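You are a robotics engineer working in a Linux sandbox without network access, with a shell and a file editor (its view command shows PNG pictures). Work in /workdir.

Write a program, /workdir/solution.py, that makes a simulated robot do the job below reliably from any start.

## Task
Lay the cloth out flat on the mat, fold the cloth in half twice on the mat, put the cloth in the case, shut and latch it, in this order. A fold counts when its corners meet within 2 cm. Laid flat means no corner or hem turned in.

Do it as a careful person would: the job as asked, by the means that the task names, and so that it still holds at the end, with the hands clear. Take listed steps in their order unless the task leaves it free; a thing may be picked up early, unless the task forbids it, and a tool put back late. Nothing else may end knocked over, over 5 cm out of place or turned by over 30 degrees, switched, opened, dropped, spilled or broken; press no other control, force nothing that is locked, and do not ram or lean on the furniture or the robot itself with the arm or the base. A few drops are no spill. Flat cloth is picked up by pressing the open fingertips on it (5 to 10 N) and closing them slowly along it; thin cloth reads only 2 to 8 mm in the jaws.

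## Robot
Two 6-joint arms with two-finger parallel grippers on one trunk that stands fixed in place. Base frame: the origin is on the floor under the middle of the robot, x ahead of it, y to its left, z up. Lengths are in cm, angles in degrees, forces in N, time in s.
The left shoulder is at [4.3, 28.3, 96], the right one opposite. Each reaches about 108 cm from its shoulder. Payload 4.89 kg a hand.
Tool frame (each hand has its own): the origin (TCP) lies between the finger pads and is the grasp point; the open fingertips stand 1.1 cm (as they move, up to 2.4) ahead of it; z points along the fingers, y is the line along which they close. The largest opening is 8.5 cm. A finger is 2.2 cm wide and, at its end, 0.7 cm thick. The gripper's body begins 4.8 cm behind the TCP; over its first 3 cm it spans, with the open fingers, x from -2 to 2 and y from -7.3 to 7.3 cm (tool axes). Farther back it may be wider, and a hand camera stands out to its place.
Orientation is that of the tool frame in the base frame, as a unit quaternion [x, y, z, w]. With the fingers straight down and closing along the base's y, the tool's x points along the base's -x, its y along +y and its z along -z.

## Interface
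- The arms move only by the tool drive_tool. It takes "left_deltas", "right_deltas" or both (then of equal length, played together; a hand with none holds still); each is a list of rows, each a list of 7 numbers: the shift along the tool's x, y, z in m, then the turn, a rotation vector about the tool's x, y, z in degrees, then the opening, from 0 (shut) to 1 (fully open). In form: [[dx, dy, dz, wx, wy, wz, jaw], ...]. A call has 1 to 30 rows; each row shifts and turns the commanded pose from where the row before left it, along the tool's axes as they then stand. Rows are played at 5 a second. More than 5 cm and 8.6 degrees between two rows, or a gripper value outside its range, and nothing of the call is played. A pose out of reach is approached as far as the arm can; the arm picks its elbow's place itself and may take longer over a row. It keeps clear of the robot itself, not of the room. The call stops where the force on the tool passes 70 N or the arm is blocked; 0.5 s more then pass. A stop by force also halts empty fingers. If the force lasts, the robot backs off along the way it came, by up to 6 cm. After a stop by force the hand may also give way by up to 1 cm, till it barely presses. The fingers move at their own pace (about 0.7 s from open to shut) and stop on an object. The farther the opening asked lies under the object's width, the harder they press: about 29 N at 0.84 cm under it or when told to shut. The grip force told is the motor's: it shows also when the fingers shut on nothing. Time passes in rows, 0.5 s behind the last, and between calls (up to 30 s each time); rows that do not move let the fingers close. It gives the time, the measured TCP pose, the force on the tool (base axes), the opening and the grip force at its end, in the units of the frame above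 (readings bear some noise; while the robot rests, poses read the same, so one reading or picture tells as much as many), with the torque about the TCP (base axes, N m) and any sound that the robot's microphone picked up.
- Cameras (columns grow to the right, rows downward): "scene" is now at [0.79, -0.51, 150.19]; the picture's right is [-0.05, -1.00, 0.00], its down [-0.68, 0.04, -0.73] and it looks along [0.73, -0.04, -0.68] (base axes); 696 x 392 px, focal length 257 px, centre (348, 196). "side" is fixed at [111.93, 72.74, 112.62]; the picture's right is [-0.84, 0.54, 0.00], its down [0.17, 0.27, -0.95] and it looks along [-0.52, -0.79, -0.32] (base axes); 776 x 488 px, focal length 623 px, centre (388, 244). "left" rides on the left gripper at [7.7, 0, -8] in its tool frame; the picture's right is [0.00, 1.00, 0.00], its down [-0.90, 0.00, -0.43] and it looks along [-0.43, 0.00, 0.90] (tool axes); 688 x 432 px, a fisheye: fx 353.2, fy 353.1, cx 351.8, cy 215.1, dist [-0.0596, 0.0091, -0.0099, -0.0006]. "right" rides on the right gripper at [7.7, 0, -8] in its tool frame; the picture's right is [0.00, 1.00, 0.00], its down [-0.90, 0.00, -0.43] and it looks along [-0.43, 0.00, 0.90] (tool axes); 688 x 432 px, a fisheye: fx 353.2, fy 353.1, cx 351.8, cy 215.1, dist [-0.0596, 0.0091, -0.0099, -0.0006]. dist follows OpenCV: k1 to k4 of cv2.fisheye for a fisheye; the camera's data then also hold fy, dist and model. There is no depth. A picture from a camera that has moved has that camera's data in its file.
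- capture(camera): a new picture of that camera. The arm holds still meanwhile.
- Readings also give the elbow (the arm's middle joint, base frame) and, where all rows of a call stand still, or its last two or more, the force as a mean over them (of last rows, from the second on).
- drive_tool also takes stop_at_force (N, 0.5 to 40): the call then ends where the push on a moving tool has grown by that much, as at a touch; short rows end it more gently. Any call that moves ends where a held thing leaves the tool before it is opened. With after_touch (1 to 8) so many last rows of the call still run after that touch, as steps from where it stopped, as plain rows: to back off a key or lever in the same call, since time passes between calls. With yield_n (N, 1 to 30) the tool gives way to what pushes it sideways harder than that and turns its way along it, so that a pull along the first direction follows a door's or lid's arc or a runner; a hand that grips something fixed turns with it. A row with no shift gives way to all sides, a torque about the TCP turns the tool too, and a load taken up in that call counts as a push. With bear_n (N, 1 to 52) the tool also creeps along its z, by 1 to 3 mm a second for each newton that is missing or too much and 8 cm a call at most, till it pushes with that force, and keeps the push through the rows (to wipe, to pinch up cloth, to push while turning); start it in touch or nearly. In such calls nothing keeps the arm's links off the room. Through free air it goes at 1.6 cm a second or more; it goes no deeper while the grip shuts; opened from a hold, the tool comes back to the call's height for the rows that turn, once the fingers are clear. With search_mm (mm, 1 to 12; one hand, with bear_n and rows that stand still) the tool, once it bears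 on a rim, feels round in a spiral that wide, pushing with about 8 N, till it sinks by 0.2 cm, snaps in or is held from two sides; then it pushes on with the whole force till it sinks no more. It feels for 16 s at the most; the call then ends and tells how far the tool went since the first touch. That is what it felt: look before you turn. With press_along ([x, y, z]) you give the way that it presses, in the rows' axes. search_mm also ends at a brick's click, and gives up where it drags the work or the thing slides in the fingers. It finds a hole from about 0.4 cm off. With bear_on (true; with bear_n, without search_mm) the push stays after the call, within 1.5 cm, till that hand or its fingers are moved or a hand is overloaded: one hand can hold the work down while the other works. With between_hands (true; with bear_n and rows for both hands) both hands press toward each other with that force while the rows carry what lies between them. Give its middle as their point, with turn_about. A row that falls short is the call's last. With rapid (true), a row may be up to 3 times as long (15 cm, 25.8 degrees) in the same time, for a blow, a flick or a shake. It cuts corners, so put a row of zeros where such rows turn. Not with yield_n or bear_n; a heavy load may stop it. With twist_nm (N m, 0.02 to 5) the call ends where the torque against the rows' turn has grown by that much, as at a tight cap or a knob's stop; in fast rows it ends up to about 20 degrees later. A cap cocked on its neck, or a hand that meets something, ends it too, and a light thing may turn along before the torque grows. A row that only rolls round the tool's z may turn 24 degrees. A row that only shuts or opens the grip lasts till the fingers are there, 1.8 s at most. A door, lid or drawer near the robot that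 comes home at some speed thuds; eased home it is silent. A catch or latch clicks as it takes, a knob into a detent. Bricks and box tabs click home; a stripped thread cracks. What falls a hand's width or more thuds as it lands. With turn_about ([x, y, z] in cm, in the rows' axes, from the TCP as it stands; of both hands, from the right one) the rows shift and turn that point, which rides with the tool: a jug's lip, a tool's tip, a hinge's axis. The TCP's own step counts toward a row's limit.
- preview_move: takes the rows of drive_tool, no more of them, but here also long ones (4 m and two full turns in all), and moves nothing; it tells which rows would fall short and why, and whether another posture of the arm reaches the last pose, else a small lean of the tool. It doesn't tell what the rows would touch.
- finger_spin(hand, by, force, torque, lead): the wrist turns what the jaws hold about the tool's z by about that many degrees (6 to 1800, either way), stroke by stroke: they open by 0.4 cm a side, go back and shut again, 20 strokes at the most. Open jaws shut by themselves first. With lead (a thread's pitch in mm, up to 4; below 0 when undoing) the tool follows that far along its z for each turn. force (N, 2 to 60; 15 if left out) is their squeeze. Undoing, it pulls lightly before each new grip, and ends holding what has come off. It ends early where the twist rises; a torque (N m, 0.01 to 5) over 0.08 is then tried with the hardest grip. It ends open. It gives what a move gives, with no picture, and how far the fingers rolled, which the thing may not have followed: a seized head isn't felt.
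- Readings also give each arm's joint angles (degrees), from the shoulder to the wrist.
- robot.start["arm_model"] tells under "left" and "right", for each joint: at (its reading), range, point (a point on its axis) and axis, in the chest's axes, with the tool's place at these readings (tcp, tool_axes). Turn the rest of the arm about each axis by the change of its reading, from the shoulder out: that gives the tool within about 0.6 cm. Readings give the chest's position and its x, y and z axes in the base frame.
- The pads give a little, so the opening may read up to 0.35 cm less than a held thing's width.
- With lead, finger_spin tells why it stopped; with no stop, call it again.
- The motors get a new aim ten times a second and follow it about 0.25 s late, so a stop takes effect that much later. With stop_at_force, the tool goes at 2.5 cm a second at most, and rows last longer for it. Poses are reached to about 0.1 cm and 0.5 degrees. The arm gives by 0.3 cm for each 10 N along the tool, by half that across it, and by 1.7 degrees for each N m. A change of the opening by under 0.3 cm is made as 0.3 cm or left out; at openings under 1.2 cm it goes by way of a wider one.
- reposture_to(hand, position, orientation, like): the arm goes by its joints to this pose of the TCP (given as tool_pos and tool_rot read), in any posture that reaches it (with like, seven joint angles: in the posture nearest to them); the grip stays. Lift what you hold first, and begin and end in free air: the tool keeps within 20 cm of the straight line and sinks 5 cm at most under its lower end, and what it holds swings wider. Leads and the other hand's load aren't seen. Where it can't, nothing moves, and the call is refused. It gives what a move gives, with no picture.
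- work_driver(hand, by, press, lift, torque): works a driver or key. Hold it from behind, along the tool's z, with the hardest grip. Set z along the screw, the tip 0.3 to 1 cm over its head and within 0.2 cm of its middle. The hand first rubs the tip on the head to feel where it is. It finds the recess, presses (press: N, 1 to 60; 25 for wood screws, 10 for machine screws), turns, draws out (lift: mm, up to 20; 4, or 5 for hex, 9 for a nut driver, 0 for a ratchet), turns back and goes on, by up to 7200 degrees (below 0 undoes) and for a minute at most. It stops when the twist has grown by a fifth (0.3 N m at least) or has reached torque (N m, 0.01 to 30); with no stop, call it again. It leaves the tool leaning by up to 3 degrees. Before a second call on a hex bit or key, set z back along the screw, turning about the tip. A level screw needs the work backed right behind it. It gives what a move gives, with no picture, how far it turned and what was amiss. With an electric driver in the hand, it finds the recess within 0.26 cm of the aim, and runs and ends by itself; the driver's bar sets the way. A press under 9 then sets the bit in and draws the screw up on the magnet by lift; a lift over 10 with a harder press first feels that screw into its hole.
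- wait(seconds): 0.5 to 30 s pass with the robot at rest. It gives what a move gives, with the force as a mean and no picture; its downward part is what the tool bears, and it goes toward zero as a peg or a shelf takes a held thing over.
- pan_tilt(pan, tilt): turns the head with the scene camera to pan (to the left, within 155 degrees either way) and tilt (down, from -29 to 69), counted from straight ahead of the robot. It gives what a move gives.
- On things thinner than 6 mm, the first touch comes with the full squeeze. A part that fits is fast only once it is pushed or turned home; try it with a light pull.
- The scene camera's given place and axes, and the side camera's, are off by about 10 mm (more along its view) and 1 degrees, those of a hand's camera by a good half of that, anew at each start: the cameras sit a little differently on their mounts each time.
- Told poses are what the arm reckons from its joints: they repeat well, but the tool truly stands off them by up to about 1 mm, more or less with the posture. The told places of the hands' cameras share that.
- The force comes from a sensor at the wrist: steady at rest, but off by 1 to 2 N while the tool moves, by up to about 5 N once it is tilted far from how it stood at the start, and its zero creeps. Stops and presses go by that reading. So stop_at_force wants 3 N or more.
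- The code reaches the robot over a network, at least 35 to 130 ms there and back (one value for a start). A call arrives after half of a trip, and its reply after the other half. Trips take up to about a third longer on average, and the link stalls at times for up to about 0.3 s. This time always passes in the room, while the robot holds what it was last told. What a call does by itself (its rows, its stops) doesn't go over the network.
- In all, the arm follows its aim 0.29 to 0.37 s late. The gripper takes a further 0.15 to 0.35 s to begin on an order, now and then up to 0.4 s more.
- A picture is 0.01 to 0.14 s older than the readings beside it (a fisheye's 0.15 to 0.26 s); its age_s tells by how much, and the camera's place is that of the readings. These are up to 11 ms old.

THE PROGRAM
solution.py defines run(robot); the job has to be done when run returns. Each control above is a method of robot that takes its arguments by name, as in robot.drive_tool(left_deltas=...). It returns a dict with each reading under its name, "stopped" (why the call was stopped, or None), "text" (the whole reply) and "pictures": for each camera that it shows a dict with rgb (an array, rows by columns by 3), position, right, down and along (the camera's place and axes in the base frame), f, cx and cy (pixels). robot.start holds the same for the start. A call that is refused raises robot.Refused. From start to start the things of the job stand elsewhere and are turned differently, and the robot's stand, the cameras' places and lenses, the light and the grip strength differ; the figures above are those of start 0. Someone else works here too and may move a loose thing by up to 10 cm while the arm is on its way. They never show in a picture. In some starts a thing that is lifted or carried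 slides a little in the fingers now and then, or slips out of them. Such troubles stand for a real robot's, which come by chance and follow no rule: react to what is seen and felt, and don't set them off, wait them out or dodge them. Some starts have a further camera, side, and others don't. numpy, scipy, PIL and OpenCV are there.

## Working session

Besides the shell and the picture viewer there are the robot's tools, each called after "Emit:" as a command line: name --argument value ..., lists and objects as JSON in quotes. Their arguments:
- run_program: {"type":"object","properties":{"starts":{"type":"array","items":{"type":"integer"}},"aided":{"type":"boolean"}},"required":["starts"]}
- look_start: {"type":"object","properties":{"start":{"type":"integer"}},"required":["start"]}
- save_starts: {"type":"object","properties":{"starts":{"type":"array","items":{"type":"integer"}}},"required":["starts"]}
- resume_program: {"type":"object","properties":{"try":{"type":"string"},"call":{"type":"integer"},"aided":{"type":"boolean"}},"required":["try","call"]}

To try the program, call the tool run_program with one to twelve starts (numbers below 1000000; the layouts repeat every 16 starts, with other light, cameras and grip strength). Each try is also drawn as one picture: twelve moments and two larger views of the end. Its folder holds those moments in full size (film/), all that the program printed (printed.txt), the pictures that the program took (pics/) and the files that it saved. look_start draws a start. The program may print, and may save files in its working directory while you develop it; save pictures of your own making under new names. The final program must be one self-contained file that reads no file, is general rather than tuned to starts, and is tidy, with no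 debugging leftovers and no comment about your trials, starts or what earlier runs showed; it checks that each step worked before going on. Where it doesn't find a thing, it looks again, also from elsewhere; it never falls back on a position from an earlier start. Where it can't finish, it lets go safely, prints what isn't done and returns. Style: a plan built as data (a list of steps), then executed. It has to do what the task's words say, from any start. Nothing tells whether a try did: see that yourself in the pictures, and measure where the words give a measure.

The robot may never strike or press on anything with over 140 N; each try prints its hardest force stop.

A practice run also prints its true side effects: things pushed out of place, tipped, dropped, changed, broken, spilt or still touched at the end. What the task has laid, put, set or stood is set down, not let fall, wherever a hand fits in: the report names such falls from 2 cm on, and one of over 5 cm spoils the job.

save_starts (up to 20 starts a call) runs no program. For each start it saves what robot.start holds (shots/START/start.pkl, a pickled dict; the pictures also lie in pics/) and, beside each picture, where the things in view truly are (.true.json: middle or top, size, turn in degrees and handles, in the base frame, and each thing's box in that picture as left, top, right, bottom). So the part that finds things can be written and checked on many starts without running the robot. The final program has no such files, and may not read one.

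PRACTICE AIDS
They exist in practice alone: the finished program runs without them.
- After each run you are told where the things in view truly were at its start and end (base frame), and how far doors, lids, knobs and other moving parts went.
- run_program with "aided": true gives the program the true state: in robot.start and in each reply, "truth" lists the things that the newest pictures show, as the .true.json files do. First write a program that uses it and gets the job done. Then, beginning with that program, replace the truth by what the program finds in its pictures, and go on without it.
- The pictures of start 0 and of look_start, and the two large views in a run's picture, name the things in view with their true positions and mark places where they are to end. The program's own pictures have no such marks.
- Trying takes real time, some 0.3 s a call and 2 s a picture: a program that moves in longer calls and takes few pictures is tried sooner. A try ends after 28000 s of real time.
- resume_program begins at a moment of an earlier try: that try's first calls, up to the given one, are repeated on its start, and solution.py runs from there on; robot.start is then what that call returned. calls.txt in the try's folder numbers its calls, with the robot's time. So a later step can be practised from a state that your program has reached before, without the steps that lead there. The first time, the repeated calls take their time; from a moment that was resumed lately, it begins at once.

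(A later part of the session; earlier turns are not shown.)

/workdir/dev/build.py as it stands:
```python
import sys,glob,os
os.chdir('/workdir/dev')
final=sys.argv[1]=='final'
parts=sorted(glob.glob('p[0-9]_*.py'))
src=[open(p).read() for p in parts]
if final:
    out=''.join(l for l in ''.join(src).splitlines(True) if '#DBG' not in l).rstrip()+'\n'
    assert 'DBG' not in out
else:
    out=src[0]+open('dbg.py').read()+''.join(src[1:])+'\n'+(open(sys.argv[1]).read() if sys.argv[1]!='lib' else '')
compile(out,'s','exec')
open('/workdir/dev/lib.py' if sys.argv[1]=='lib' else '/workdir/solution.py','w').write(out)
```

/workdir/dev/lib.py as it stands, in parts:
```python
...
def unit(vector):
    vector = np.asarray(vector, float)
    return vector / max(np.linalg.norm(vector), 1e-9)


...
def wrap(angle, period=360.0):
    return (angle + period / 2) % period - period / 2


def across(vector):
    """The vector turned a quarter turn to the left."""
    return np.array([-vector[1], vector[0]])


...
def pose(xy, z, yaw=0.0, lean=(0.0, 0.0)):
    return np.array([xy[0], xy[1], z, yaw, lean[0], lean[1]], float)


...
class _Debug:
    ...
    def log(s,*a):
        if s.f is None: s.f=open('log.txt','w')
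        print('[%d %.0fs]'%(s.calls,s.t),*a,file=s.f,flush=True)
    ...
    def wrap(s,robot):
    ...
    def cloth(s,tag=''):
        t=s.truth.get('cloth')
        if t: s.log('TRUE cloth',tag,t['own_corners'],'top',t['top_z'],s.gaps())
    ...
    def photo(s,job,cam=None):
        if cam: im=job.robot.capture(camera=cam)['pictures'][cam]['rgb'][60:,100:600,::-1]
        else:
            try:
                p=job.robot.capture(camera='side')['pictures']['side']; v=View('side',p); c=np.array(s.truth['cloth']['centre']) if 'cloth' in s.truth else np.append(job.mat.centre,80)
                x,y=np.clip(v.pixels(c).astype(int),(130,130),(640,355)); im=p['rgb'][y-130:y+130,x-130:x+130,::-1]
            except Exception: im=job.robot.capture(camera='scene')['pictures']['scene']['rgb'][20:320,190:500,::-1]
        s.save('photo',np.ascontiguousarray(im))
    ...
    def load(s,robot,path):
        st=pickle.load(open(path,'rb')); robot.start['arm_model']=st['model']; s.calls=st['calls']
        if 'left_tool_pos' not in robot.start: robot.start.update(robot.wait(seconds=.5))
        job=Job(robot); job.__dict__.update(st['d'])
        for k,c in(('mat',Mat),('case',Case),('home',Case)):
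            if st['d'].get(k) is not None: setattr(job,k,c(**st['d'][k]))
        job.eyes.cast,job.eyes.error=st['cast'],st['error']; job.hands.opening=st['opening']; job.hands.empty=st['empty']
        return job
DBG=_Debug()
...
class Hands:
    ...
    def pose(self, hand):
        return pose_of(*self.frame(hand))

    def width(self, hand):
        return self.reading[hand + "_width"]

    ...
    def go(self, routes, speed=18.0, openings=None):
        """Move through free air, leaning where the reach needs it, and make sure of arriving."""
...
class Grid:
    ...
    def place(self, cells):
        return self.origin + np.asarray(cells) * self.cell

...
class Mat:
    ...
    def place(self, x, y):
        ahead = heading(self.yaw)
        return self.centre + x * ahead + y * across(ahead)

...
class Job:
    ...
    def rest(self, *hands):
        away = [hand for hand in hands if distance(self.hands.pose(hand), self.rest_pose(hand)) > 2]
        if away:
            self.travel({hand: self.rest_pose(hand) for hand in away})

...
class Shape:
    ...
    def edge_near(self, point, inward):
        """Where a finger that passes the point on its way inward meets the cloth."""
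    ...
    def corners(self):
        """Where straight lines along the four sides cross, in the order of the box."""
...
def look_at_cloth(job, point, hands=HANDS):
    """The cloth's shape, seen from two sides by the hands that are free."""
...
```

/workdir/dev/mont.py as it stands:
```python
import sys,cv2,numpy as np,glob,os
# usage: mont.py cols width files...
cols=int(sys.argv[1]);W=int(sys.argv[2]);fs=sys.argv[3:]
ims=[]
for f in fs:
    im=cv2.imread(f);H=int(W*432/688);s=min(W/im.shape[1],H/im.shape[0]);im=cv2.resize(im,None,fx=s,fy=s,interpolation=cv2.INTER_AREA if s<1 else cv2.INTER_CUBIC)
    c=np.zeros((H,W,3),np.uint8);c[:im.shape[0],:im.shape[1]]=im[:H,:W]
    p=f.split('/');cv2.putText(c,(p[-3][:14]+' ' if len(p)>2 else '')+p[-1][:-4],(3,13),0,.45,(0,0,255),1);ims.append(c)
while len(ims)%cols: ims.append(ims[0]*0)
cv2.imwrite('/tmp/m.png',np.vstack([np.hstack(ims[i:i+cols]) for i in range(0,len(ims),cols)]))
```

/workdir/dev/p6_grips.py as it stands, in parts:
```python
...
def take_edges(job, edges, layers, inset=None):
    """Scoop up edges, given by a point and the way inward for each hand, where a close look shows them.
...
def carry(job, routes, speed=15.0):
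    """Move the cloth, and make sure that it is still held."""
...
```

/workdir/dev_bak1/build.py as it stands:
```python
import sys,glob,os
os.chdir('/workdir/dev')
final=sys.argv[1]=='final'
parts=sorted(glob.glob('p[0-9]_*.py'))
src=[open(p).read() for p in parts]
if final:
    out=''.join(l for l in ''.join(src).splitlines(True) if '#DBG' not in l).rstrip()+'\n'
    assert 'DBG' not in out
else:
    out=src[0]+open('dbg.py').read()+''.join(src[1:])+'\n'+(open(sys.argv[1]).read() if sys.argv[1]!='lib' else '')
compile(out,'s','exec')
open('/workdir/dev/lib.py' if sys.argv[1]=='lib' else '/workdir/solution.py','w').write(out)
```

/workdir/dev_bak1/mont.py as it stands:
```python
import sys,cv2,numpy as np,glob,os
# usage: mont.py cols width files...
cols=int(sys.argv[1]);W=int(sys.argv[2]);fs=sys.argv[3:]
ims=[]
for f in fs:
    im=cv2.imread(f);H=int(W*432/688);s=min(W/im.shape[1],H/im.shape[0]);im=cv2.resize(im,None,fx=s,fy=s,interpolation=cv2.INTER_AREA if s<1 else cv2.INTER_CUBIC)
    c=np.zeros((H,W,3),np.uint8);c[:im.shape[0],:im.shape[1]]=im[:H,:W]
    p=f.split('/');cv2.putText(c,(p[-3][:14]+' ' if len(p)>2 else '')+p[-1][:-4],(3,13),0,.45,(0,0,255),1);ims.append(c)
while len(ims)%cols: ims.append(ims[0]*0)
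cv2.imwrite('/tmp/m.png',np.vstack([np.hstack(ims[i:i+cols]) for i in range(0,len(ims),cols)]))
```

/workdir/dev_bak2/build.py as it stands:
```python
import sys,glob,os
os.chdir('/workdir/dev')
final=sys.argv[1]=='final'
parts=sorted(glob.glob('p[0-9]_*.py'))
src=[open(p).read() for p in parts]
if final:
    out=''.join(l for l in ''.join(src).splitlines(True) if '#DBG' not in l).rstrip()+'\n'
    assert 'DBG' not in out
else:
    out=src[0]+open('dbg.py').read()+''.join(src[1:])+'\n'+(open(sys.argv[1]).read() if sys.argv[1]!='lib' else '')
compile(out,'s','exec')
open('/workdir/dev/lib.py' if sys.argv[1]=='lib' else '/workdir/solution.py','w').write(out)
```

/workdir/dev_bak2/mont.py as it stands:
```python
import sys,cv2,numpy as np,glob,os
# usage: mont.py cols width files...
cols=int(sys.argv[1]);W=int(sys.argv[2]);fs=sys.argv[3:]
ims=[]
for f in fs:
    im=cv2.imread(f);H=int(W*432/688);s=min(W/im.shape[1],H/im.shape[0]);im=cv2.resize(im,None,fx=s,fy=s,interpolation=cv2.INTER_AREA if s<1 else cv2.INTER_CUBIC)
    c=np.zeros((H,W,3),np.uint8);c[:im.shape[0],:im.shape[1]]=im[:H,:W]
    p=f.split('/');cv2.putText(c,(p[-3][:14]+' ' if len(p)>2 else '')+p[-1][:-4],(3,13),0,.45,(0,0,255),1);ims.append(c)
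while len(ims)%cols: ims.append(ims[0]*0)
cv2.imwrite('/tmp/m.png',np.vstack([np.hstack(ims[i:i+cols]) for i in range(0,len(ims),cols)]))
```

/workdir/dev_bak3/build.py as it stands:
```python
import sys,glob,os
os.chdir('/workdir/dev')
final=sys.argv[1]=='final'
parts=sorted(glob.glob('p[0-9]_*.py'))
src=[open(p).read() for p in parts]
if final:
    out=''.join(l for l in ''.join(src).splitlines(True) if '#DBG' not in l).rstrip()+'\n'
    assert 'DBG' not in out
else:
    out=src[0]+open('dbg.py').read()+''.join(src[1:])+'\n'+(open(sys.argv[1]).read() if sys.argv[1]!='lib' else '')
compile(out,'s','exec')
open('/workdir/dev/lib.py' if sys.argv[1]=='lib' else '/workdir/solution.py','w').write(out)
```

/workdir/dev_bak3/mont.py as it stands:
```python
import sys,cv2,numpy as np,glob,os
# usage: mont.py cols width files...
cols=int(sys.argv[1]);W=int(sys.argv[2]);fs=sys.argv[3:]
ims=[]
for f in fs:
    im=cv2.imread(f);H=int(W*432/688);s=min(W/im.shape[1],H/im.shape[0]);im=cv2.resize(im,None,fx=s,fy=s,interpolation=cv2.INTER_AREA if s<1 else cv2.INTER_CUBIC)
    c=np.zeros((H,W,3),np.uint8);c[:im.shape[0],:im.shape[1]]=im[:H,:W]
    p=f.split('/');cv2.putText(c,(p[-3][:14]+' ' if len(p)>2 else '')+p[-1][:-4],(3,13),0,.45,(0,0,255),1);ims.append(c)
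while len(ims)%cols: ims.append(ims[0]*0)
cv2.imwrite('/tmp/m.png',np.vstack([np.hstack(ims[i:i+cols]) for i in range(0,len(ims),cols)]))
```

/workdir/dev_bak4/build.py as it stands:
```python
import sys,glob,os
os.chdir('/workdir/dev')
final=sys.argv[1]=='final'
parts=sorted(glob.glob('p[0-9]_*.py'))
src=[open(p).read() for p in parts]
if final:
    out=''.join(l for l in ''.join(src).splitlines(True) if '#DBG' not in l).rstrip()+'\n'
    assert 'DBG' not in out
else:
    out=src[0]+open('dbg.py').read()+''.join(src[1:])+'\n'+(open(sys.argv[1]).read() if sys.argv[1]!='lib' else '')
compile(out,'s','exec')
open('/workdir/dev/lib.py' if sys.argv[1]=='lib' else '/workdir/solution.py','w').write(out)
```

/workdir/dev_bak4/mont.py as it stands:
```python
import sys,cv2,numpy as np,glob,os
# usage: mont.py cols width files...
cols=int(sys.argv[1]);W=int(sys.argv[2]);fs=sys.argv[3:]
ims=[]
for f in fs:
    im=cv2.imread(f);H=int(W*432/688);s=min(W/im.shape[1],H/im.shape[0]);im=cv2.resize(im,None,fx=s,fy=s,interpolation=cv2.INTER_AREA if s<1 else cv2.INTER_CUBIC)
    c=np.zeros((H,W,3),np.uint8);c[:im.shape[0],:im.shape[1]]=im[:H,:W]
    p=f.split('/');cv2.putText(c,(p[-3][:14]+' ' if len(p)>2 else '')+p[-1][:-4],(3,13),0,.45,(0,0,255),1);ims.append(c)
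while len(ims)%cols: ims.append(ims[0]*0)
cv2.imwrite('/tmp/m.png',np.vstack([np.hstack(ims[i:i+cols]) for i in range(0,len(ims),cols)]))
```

View /tmp/m.png

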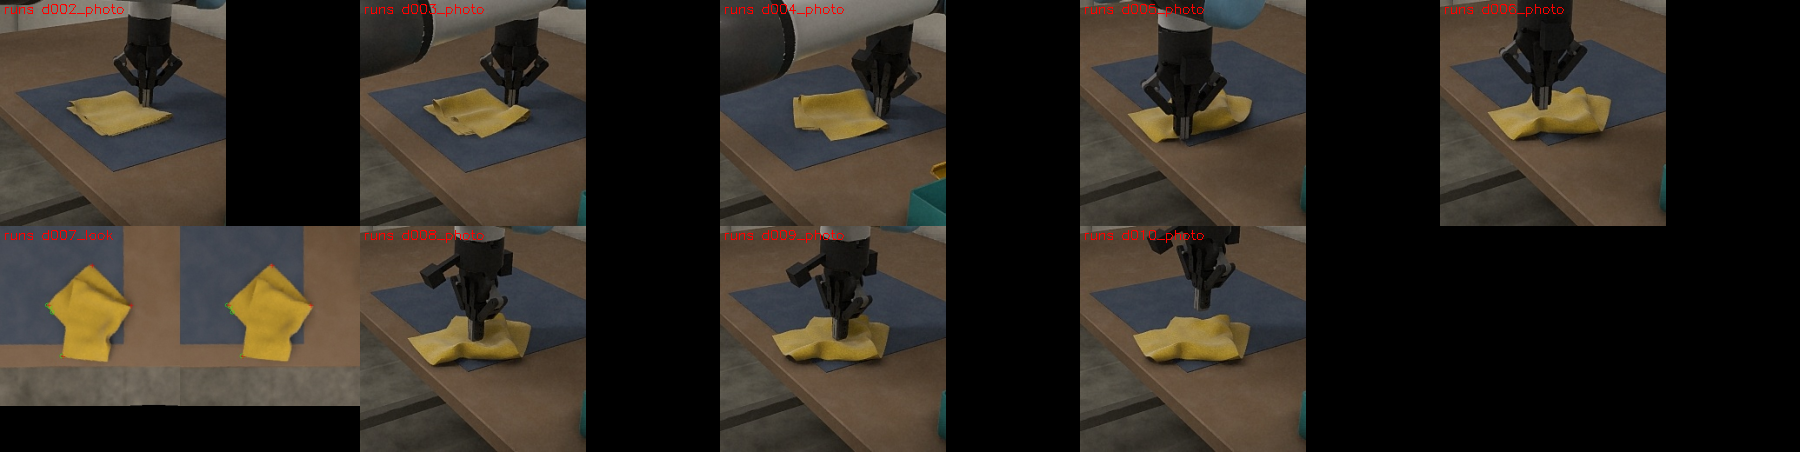

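```bash
cd /workdir; grep -h "GRIP" runs/07[5-9]*/log.txt | grep -o "', 0, 4.3, array([^)]*), [0-9.]*" | awk '{print $NF}' | sort -n | uniq -c | tr '\n' ';'; cd dev; cat > e52.py <<'E'
def run(robot):
    job=DBG.load(DBG.wrap(robot), '/workdir/runs/083_start53/state_6_222.pkl')
    hands=job.hands; z=job.mat.z
    global SCOOP_DEPTH
    job.rest('left')
    for depth,share in ((4.5,.42),(3.8,.42),(5.5,.42)):
        SCOOP_DEPTH=depth
        shape=look_at_cloth(job, job.mat.place(-6,0),['right'])
        c=shape.corners(); along=unit(c[2]-c[3]); inward=across(along)
        edge=shape.edge_near(c[3]+share*(c[2]-c[3]),inward)
        grip=take_edges(job,{'right':(edge,inward)},4)['right']
        DBG.cloth("scooped"); DBG.photo(job, "right")
        drop=job.side/2-depth
        P=lambda ahead,h,lean=0: pose(grip.point+ahead*inward,z+h,grip.yaw,lean*inward)
        carry(job,{'right':[P(1,4),P(4,drop-1),P(5,drop+3)]},8)
        DBG.cloth("hanging"); DBG.photo(job); DBG.log(hands.width('right'))
        carry(job,{'right':[P(12,drop+1.5),P(9,drop-1,10),P(3,4,20),P(0,1.2,20)]},8)
        DBG.cloth("down"); DBG.photo(job)
        hands.go({'right':P(-1.2,1.4,20)},3,{'right':2.5})
        hands.go({'right':[P(-4.5,1.8,20),P(-5,8,10)]},6)
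        DBG.cloth("released"); DBG.photo(job)
E
python3 build.py e52.py
```

```text
      9 0.0;      1 0.03;      2 0.07;      1 0.08;      2 0.12;      4 0.15;      5 0.16;     25 0.19;     17 0.2;      7 0.21;      8 0.23;      7 0.24;      1 0.25;      3 0.27;      4 0.28;      3 0.32;      1 0.37;      1 0.48;      1 0.8;      2 1.15;
```

Emit:
resume_program --try "083_start53" --call 222 --aided true

```text
start 53: the program ran to its end; ended at 518 s after 64 calls; force stops 0; side effects: none; picture: runs/087_start53/film.png
truly, at the start (base frame, cm): cloth middle [83.2, 34.0, 75.6], its own corners [[90.8, 39.0, 74.1], [88.7, 31.2, 74.1], [74.1, 25.0, 74.1], [86.0, 38.8, 79.0]], 30% lying open; mat top [86.0, 0.0, 74.2], turned -90.0 degrees; case top [76.9, -27.3, 74.5], turned 7.0 degrees; case lid middle [75.2, -14.4, 88.9], turned to 112.0 degrees (shut 0.0, open 112.0); case middle [77.0, -27.8, 77.0], turned 7.0 degrees; case latch middle [78.4, -38.6, 78.4], turned to 75.0 degrees (shut 0.0, open 75.0)
truly, at the end (base frame, cm): cloth middle [80.0, 0.7, 75.1], its own corners [[73.2, -4.1, 74.3], [75.3, -2.6, 74.3], [75.0, -4.2, 74.3], [73.8, -4.3, 74.8]], 24% lying open; mat top [86.0, 0.0, 74.2], turned -90.0 degrees; case top [81.2, -44.9, 74.4], turned -180.0 degrees; case latch middle [81.2, -33.6, 78.4], turned to 75.0 degrees (shut 0.0, open 75.0); case middle [81.2, -44.5, 76.9], turned -180.0 degrees
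truly, parts that move: case lid turns from 0 (shut) to 112 (open) degrees: 112 at the start, 112 to 112 on the way, 112 at the end; case latch turns from 0 (shut) to 75 (open) degrees: 75 at the start, 75 to 75 on the way, 75 at the end
```

```bash
cd /workdir; grep -v "  view\|saved\|drive" runs/087_start53/log.txt | cut -c1-230 ; python3 dev/mont.py 5 360 $(ls runs/087_start53/d0*.jpg)
```

```text
[229 430s] TRUE cloth look [[73.0, -7.2, 74.3], [74.6, -8.0, 74.3], [73.3, -7.5, 74.5], [73.7, -7.1, 74.4]] top 76.1 d01,12,23,30,02,13=[1.8 1.4 0.6 0.7 0.5 1.3] open 0.26
[229 430s] area 202
[232 434s]   edge right [79.1 -7.9] [-0.  0.]
[234 439s]   landed [(np.float64(-0.01), [-0.6, 0.1, -0.06])]
[236 444s] GRIP [('right', 4, 5.2, array([79.1, -3.4]), 0.36, True)]
[236 444s] TRUE cloth scooped [[74.0, -5.0, 76.5], [76.1, -5.0, 75.9], [74.6, -5.5, 76.3], [74.3, -4.3, 76.3]] top 78.4 d01,12,23,30,02,13=[2.2 1.6 1.2 0.8 0.8 2. ] open 0.21
[238 447s] TRUE cloth hanging [[74.0, 0.1, 87.7], [76.4, 1.1, 87.3], [74.4, -0.2, 87.7], [73.8, 1.2, 87.8]] top 90.0 d01,12,23,30,02,13=[2.6 2.4 1.5 1.1 0.5 2.6] open 0.10
[239 447s] 0.36
[240 451s] TRUE cloth down [[73.8, -5.3, 76.4], [75.6, -5.2, 75.5], [74.5, -5.8, 76.2], [74.0, -4.5, 76.7]] top 78.1 d01,12,23,30,02,13=[2.  1.4 1.5 0.9 0.9 2.1] open 0.22
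[243 456s] TRUE cloth released [[73.3, -6.5, 74.4], [74.9, -6.6, 74.3], [74.1, -7.4, 74.3], [73.6, -6.0, 74.8]] top 77.5 d01,12,23,30,02,13=[1.6 1.1 1.6 0.7 1.2 1.5] open 0.25
[250 462s] TRUE cloth look [[73.3, -6.5, 74.4], [74.9, -6.6, 74.3], [74.1, -7.4, 74.3], [73.6, -6.0, 74.8]] top 77.5 d01,12,23,30,02,13=[1.6 1.1 1.6 0.7 1.2 1.5] open 0.25
[250 462s] area 182
[253 466s]   edge right [78.2 -6.7] [-0.02 -0.17]
[255 471s]   landed [(np.float64(0.02), [-0.53, 0.07, -0.06])]
[257 476s] GRIP [('right', 4, 4.5, array([78.7, -3.1]), 0.44, True)]
[257 476s] TRUE cloth scooped [[73.9, -4.1, 77.4], [75.4, -4.3, 75.1], [74.9, -4.0, 75.7], [74.2, -2.6, 77.5]] top 77.8 d01,12,23,30,02,13=[2.8 0.8 2.4 1.5 2.  3.2] open 0.20
[259 479s] TRUE cloth hanging [[74.4, 1.4, 90.0], [76.2, 0.6, 87.7], [75.4, 1.5, 88.1], [74.8, 2.7, 89.7]] top 90.4 d01,12,23,30,02,13=[3.  1.3 2.1 1.4 2.1 3.2] open 0.11
[260 479s] 0.44
[261 483s] TRUE cloth down [[73.7, -4.6, 77.6], [75.5, -4.7, 75.4], [74.8, -3.9, 75.9], [74.2, -3.1, 77.9]] top 78.0 d01,12,23,30,02,13=[2.8 1.2 2.2 1.6 2.1 3.2] open 0.23
[264 487s] TRUE cloth released [[73.1, -5.6, 74.3], [74.8, -5.7, 74.3], [74.5, -6.7, 74.3], [73.7, -5.3, 74.6]] top 77.0 d01,12,23,30,02,13=[1.7 1.  1.6 0.7 1.8 1.2] open 0.26
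[271 493s] TRUE cloth look [[73.1, -5.6, 74.3], [74.8, -5.7, 74.3], [74.5, -6.7, 74.3], [73.7, -5.3, 74.6]] top 77.0 d01,12,23,30,02,13=[1.7 1.  1.6 0.7 1.8 1.2] open 0.26
[271 493s] area 188
[274 497s]   edge right [78.  -6.1] [-0.02 -0.16]
[276 502s]   landed [(np.float64(-0.04), [-0.42, 0.16, -0.03])]
[278 507s] GRIP [('right', 4, 6.2, array([78.6, -0.8]), 0.48, True)]
[278 507s] TRUE cloth scooped [[74.1, -2.1, 76.1], [74.8, -0.5, 75.4], [75.3, -1.2, 75.5], [74.5, -1.5, 76.5]] top 78.6 d01,12,23,30,02,13=[1.9 0.9 1.3 0.8 1.6 1.5] open 0.20
[280 510s] TRUE cloth hanging [[74.3, 3.3, 86.6], [75.4, 4.5, 86.0], [75.8, 3.8, 86.2], [75.1, 3.7, 87.1]] top 89.4 d01,12,23,30,02,13=[1.7 0.8 1.1 1.  1.6 1.4] open 0.13
[281 510s] 0.48
[282 514s] TRUE cloth down [[73.9, -2.3, 76.0], [74.8, -0.7, 75.8], [75.3, -1.4, 75.8], [74.5, -1.8, 76.6]] top 78.9 d01,12,23,30,02,13=[1.8 0.9 1.2 1.  1.7 1.4] open 0.20
[285 518s] TRUE cloth released [[73.2, -4.1, 74.3], [75.3, -2.6, 74.3], [75.0, -4.2, 74.3], [73.8, -4.3, 74.8]] top 77.3 d01,12,23,30,02,13=[2.6 1.6 1.3 0.8 1.8 2.3] open 0.24
```

View /tmp/m.png

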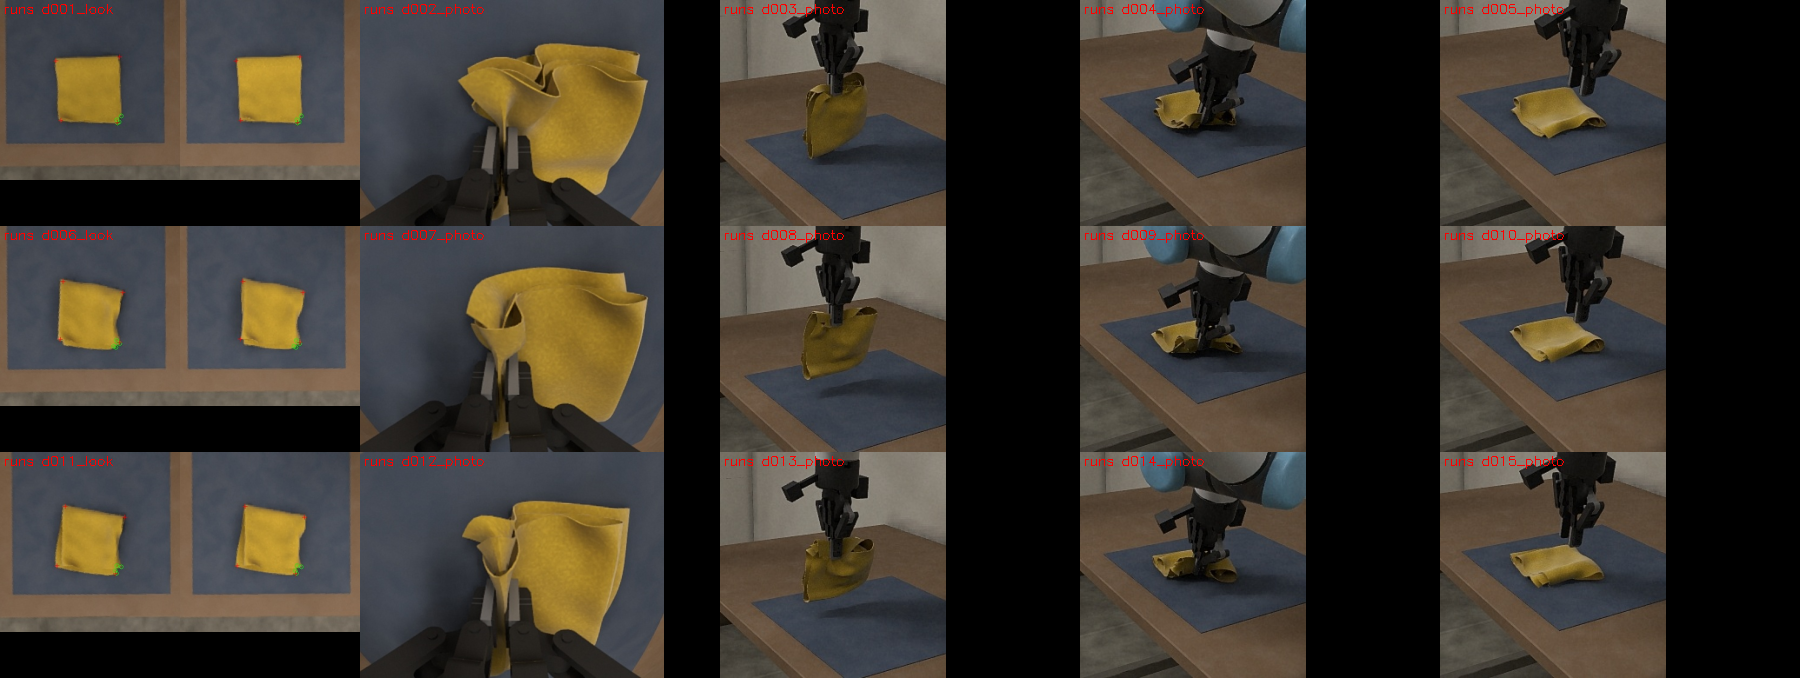

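```bash
cd /workdir/dev; ls; wc -l p*.py; cat p1_geometry.py p2_motion.py
```

```text
base.py
build.py
dbg.py
e30.py
e31.py
e32.py
e33.py
e34.py
e35.py
e36.py
e37.py
e38.py
e39.py
e40.py
e41.py
e42.py
e43.py
e44.py
e45.py
e46.py
e47.py
e48.py
e49.py
e50.py
e51.py
e52.py
lib.py
lint.py
mont.py
off.py
old
p1_geometry.py
p2_motion.py
p3_vision.py
p4_survey.py
p5_shape.py
p6_grips.py
p7_spread.py
p8_fold.py
p9_case.py
rows.py
x_common.py
  192 p1_geometry.py
   99 p2_motion.py
  360 p3_vision.py
  130 p4_survey.py
  169 p5_shape.py
  321 p6_grips.py
  136 p7_spread.py
  177 p8_fold.py
  233 p9_case.py
 1817 total
"""Spread a cloth on the mat, fold it twice, put it in the case, shut and latch the case.

Lengths are in cm and angles in degrees, in the robot's base frame.  A hand's pose is the
vector (x, y, z, yaw, lean_x, lean_y): the place of the shut fingertips, the way from the
hand camera to the fingers (they close across it), and how far the fingers lean from straight down.
"""
from dataclasses import dataclass, replace

import cv2
import numpy as np
from scipy.optimize import least_squares
from scipy.spatial.transform import Rotation

HANDS = ("left", "right")
SIDE = {"left": 1, "right": -1}
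OTHER = {"left": "right", "right": "left"}
FULL_OPENING = 8.5
FINGER = 0.7                   # a fingertip's thickness
TIP = 2.5                      # shut fingertips ahead of the TCP
ROW_TIME = 0.2
TABLE_GUESS = 74.0             # only for the first look; the height is then felt


class Trouble(Exception):
    """A step did not come out as it should, and has to be tried again."""


class Rumpled(Trouble):
    """The cloth has lost its shape, and has to be laid out anew."""


# ---------------------------------------------------------------- geometry

def unit(vector):
    vector = np.asarray(vector, float)
    return vector / max(np.linalg.norm(vector), 1e-9)


def heading(angle):
    return np.array([np.cos(np.radians(angle)), np.sin(np.radians(angle))])


def bearing(vector):
    return float(np.degrees(np.arctan2(vector[1], vector[0])))


def wrap(angle, period=360.0):
    return (angle + period / 2) % period - period / 2


def across(vector):
    """The vector turned a quarter turn to the left."""
    return np.array([-vector[1], vector[0]])


def distance(a, b):
    return float(np.linalg.norm(np.asarray(a) - np.asarray(b)))


def pose(xy, z, yaw=0.0, lean=(0.0, 0.0)):
    return np.array([xy[0], xy[1], z, yaw, lean[0], lean[1]], float)


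def shifted(hand_pose, x=0.0, y=0.0, z=0.0):
    return hand_pose + np.array([x, y, z, 0, 0, 0])


def at_height(hand_pose, z):
    return shifted(hand_pose, z=z - hand_pose[2])


def tip_retreat(opening):
    """How far the open fingertips stand behind the shut ones."""
    return 1.4 * (opening / FULL_OPENING) ** 2.3


def lean_matrix(lean):
    return Rotation.from_rotvec([lean[1], -lean[0], 0], degrees=True).as_matrix()


def tool_frame(hand_pose):
    """TCP and tool axes of a pose."""
    c, s = heading(hand_pose[3])
    axes = lean_matrix(hand_pose[4:]) @ np.array([[-c, -s, 0], [-s, c, 0], [0, 0, -1]])
    return hand_pose[:3] - TIP * axes[:, 2], axes


def pose_of(tcp, axes):
    along = axes[:, 2]
    lean = unit(along[:2]) * np.degrees(np.arccos(np.clip(-along[2], -1, 1)))
    upright = lean_matrix(lean).T @ axes
    tip = tcp + TIP * along
    return pose(tip, tip[2], bearing(-upright[:, 0]), lean)


def edge_pose(tip, inward, along, lean, slant=0.0, opening=0.0, roll=0.0):
    """Jaws round a free edge with the lower fingertip at a point; they lean inward and slant along the edge."""
    c, s = heading(lean)
    down, up, along = np.append(s * inward, -c), np.append(c * inward, s), np.append(along, 0)
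    c, s = heading(slant)
    z, x = c * down + s * along, s * down - c * along
    c, s = heading(roll)
    up, x = c * up + s * x, c * x - s * up
    return pose_of(tip + opening / 2 * up + (tip_retreat(opening) - TIP) * z, np.column_stack([x, np.cross(z, x), z]))


def segment_distances(points, a, b):
    share = np.clip((points - a) @ (b - a) / max((b - a) @ (b - a), 1e-9), 0, 1)
    return np.linalg.norm(points - a - share[:, None] * (b - a), axis=1)


def outside_hull(points, corners):
    """How far each point lies outside the corners' convex hull (negative inside)."""
    hull = corners[cv2.convexHull(corners.astype(np.float32), returnPoints=False)[:, 0]]
    edges = np.roll(hull, -1, axis=0) - hull
    normals = np.column_stack([edges[:, 1], -edges[:, 0]])
    normals /= np.maximum(np.linalg.norm(normals, axis=1, keepdims=True), 1e-9)
    return (points @ normals.T - (hull * normals).sum(axis=1)).max(axis=1)


class Arm:
    """Reach and bulk of one arm, worked out from the robot's own model."""

    def __init__(self, hand, start):
        model = start["arm_model"][hand]
        point, axis = np.array(model["point"]), np.array(model["axis"])
        self.side = SIDE[hand]
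        self.base = point[0] + start["chest position"]
        self.upper = np.linalg.norm(np.cross(point[3] - point[1], axis[1]))
        self.fore = np.linalg.norm(np.cross(point[4] - point[3], axis[1]))
        self.offset = abs((point[5] - point[0]) @ axis[1])
        self.wrist = abs((point[6] - point[5]) @ axis[5])
        self.tool = abs((model["tcp"] - point[5]) @ axis[6])

    def joints(self, hand_pose):
        """The arm's heading, and the crossing points of its last three axes."""
        tcp, axes = tool_frame(hand_pose)
        last = tcp - self.tool * axes[:, 2]
        out = (last - self.base)[:2]
        turn = bearing(out) + self.side * np.degrees(np.arcsin(self.offset / np.linalg.norm(out)))
        lateral = np.append(across(heading(turn)), 0)
        middle = last - self.wrist * unit(np.cross(axes[:, 2], lateral))
        return turn, middle + self.side * self.offset * lateral, middle, last

    def slack(self, hand_pose):
        """How much farther the arm could stretch."""
        return self.upper + self.fore - distance(self.joints(hand_pose)[1], self.base)

    def can_roll(self, hand_pose):
        return abs(hand_pose[3] - self.joints(hand_pose)[0]) < 160 and abs(hand_pose[3]) < 176

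    def can_follow(self, route):
        return all(self.slack(step) > 2.0 and self.can_roll(step) for step in route)

    def within_reach(self, hand_pose, way=None):
        """The pose, leant just enough to be reached: outward, or along the given way."""
        outward = unit(hand_pose[:2] - self.base[:2])
        way = outward if way is None else way * np.sign(way @ outward or 1)
        leant = hand_pose.copy()
        for _ in range(55):
            if self.slack(leant) > 2.0:
                break
            leant[4:] += way
        return leant

    def drawn_in(self, hand_pose):
        """The pose, moved toward the shoulder just enough to be reached as it is."""
        step = unit(self.base[:2] - hand_pose[:2])
        while self.slack(hand_pose) <= 2.0:
            hand_pose = shifted(hand_pose, *step)
        return hand_pose

    def clearance(self, hand_pose, points):
        """Least gap between the points and the arm, from the elbow to the gripper's body."""
        _, first, middle, last = self.joints(hand_pose)
        tcp, axes = tool_frame(hand_pose)
        span = min(distance(first, self.base), self.upper + self.fore - 0.01)
        line = unit(first - self.base)
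        part = (span ** 2 + self.upper ** 2 - self.fore ** 2) / (2 * span)
        upward = unit(np.array([0, 0, 1]) - line[2] * line)
        elbow = self.base + part * line + np.sqrt(self.upper ** 2 - part ** 2) * upward
        capsules = [
            (elbow, first, 4.5),
            (first + 2.5 * unit(first - middle), middle, 4.3),
            (middle + 2.5 * unit(middle - last), last, 4.3),
            (last - 2.5 * axes[:, 2], tcp - 12 * axes[:, 2], 4.3),
            (tcp + axes @ (0, -4, -7.5), tcp + axes @ (0, 4, -7.5), 2.8),
            (tcp + axes @ (4, 0, -12), tcp + axes @ (8.5, 0, -9.5), 2.8),
        ]
        return min(segment_distances(points, a, b).min() - radius for a, b, radius in capsules)


# ---------------------------------------------------------------- motion

class Hands:
    """Both hands: their latest readings and their moves."""

    def __init__(self, robot):
        self.robot = robot
        self.reading = robot.start
        self.arm = {hand: Arm(hand, robot.start) for hand in HANDS}
        self.opening = {hand: min(self.width(hand), FULL_OPENING) for hand in HANDS}
        self.empty = dict.fromkeys(HANDS, 0.0)     # what the jaws read when shut on nothing

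    def frame(self, hand):
        return (np.array(self.reading[hand + "_tool_pos"], float),
                Rotation.from_quat(self.reading[hand + "_tool_rot"]).as_matrix())

    def pose(self, hand):
        return pose_of(*self.frame(hand))

    def width(self, hand):
        return self.reading[hand + "_width"]

    def force(self, hand):
        return np.array(self.reading.get(hand + "_mean force", self.reading[hand + "_ft_force"]))

    def thickness(self, hand):
        return self.width(hand) - self.empty[hand]

    def holds(self, hand):
        return self.opening[hand] == 0 and self.thickness(hand) > 0.055

    def heard(self, sound):
        return any(line.startswith("heard") and sound in line for line in self.reading["text"].splitlines())

    def wait(self, seconds=0.5):
        self.reading = self.robot.wait(seconds=seconds)

    def play(self, tracks, openings=None, **options):
        """Drive the hands through equally long lists of poses; tell why that stopped, if it did."""
        rows = {}
        for hand, track in tracks.items():
            widths = np.broadcast_to((openings or self.opening).get(hand, self.opening[hand]), len(track))
            tcp, axes = self.frame(hand)
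            rows[hand] = []
            for step, width in zip(track, widths):
                new_tcp, new_axes = tool_frame(step)
                turn = Rotation.from_matrix(axes.T @ new_axes).as_rotvec(degrees=True)
                row = [*(axes.T @ (new_tcp - tcp) / 100), *turn, width / FULL_OPENING]
                rows[hand].append([float(value) for value in row])
                tcp, axes = new_tcp, new_axes
            self.opening[hand] = float(widths[-1])
        for first in range(0, len(track), 30):
            deltas = {hand + "_deltas": part[first:first + 30] for hand, part in rows.items()}
            self.reading = self.robot.drive_tool(**deltas, **options)
            DBG.drive(self, options)  #DBG
            if self.reading["stopped"]:
                return self.reading["stopped"]
        return None

    def trace(self, routes, speed=18.0, openings=None, **options):
        """Move smoothly from where the hands are through their routes (as many poses each)."""
        knots = {hand: np.array([self.pose(hand), *route]) for hand, route in routes.items()}
        legs = 1e-3
        for route in knots.values():
            steps = np.diff(route, axis=0)
            turn = np.abs(steps[:, 3]) + np.linalg.norm(steps[:, 4:], axis=1)
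            legs = np.maximum(legs, np.maximum(np.linalg.norm(steps[:, :3], axis=1) / speed, turn / 36))
        times = np.concatenate([[0], np.cumsum(legs)])
        count = int(np.ceil(times[-1] / ROW_TIME))
        pace = np.array([0.35, 0.7] + [1] * (count - 2) + [0.7, 0.35] if count > 2 else [1] * count)
        moments = np.cumsum(pace) / pace.sum() * times[-1]
        tracks = {hand: np.column_stack([np.interp(moments, times, column) for column in route.T])
                  for hand, route in knots.items()}
        return self.play(tracks, openings, **options)

    def go(self, routes, speed=18.0, openings=None):
        """Move through free air, leaning where the reach needs it, and make sure of arriving."""
        routes = {hand: [self.arm[hand].within_reach(step) for step in np.atleast_2d(route)]
                  for hand, route in routes.items()}
        for _ in range(2):
            stopped = self.trace(routes, speed, openings)
            if stopped and "left the tool" in stopped and all(self.opening[hand] for hand in routes):
                continue
            routes = {hand: route[-1:] for hand, route in routes.items()}
            short = max(distance(self.pose(hand)[:3], route[0][:3]) for hand, route in routes.items())
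            if stopped or not 0.8 < short < 4:
                break
        if stopped or short > 1.5:
            raise Trouble(f"a hand did not get through ({stopped or 'fell short'})")

    def set_opening(self, openings):
        self.play({hand: [self.pose(hand)] for hand in openings}, openings)

    def touch(self, targets, force=4.0):
        """Creep toward the targets until something is felt; tell whether it was."""
        routes = {hand: [target] for hand, target in targets.items()}
        return self.trace(routes, speed=2.5, stop_at_force=force) is not None
```

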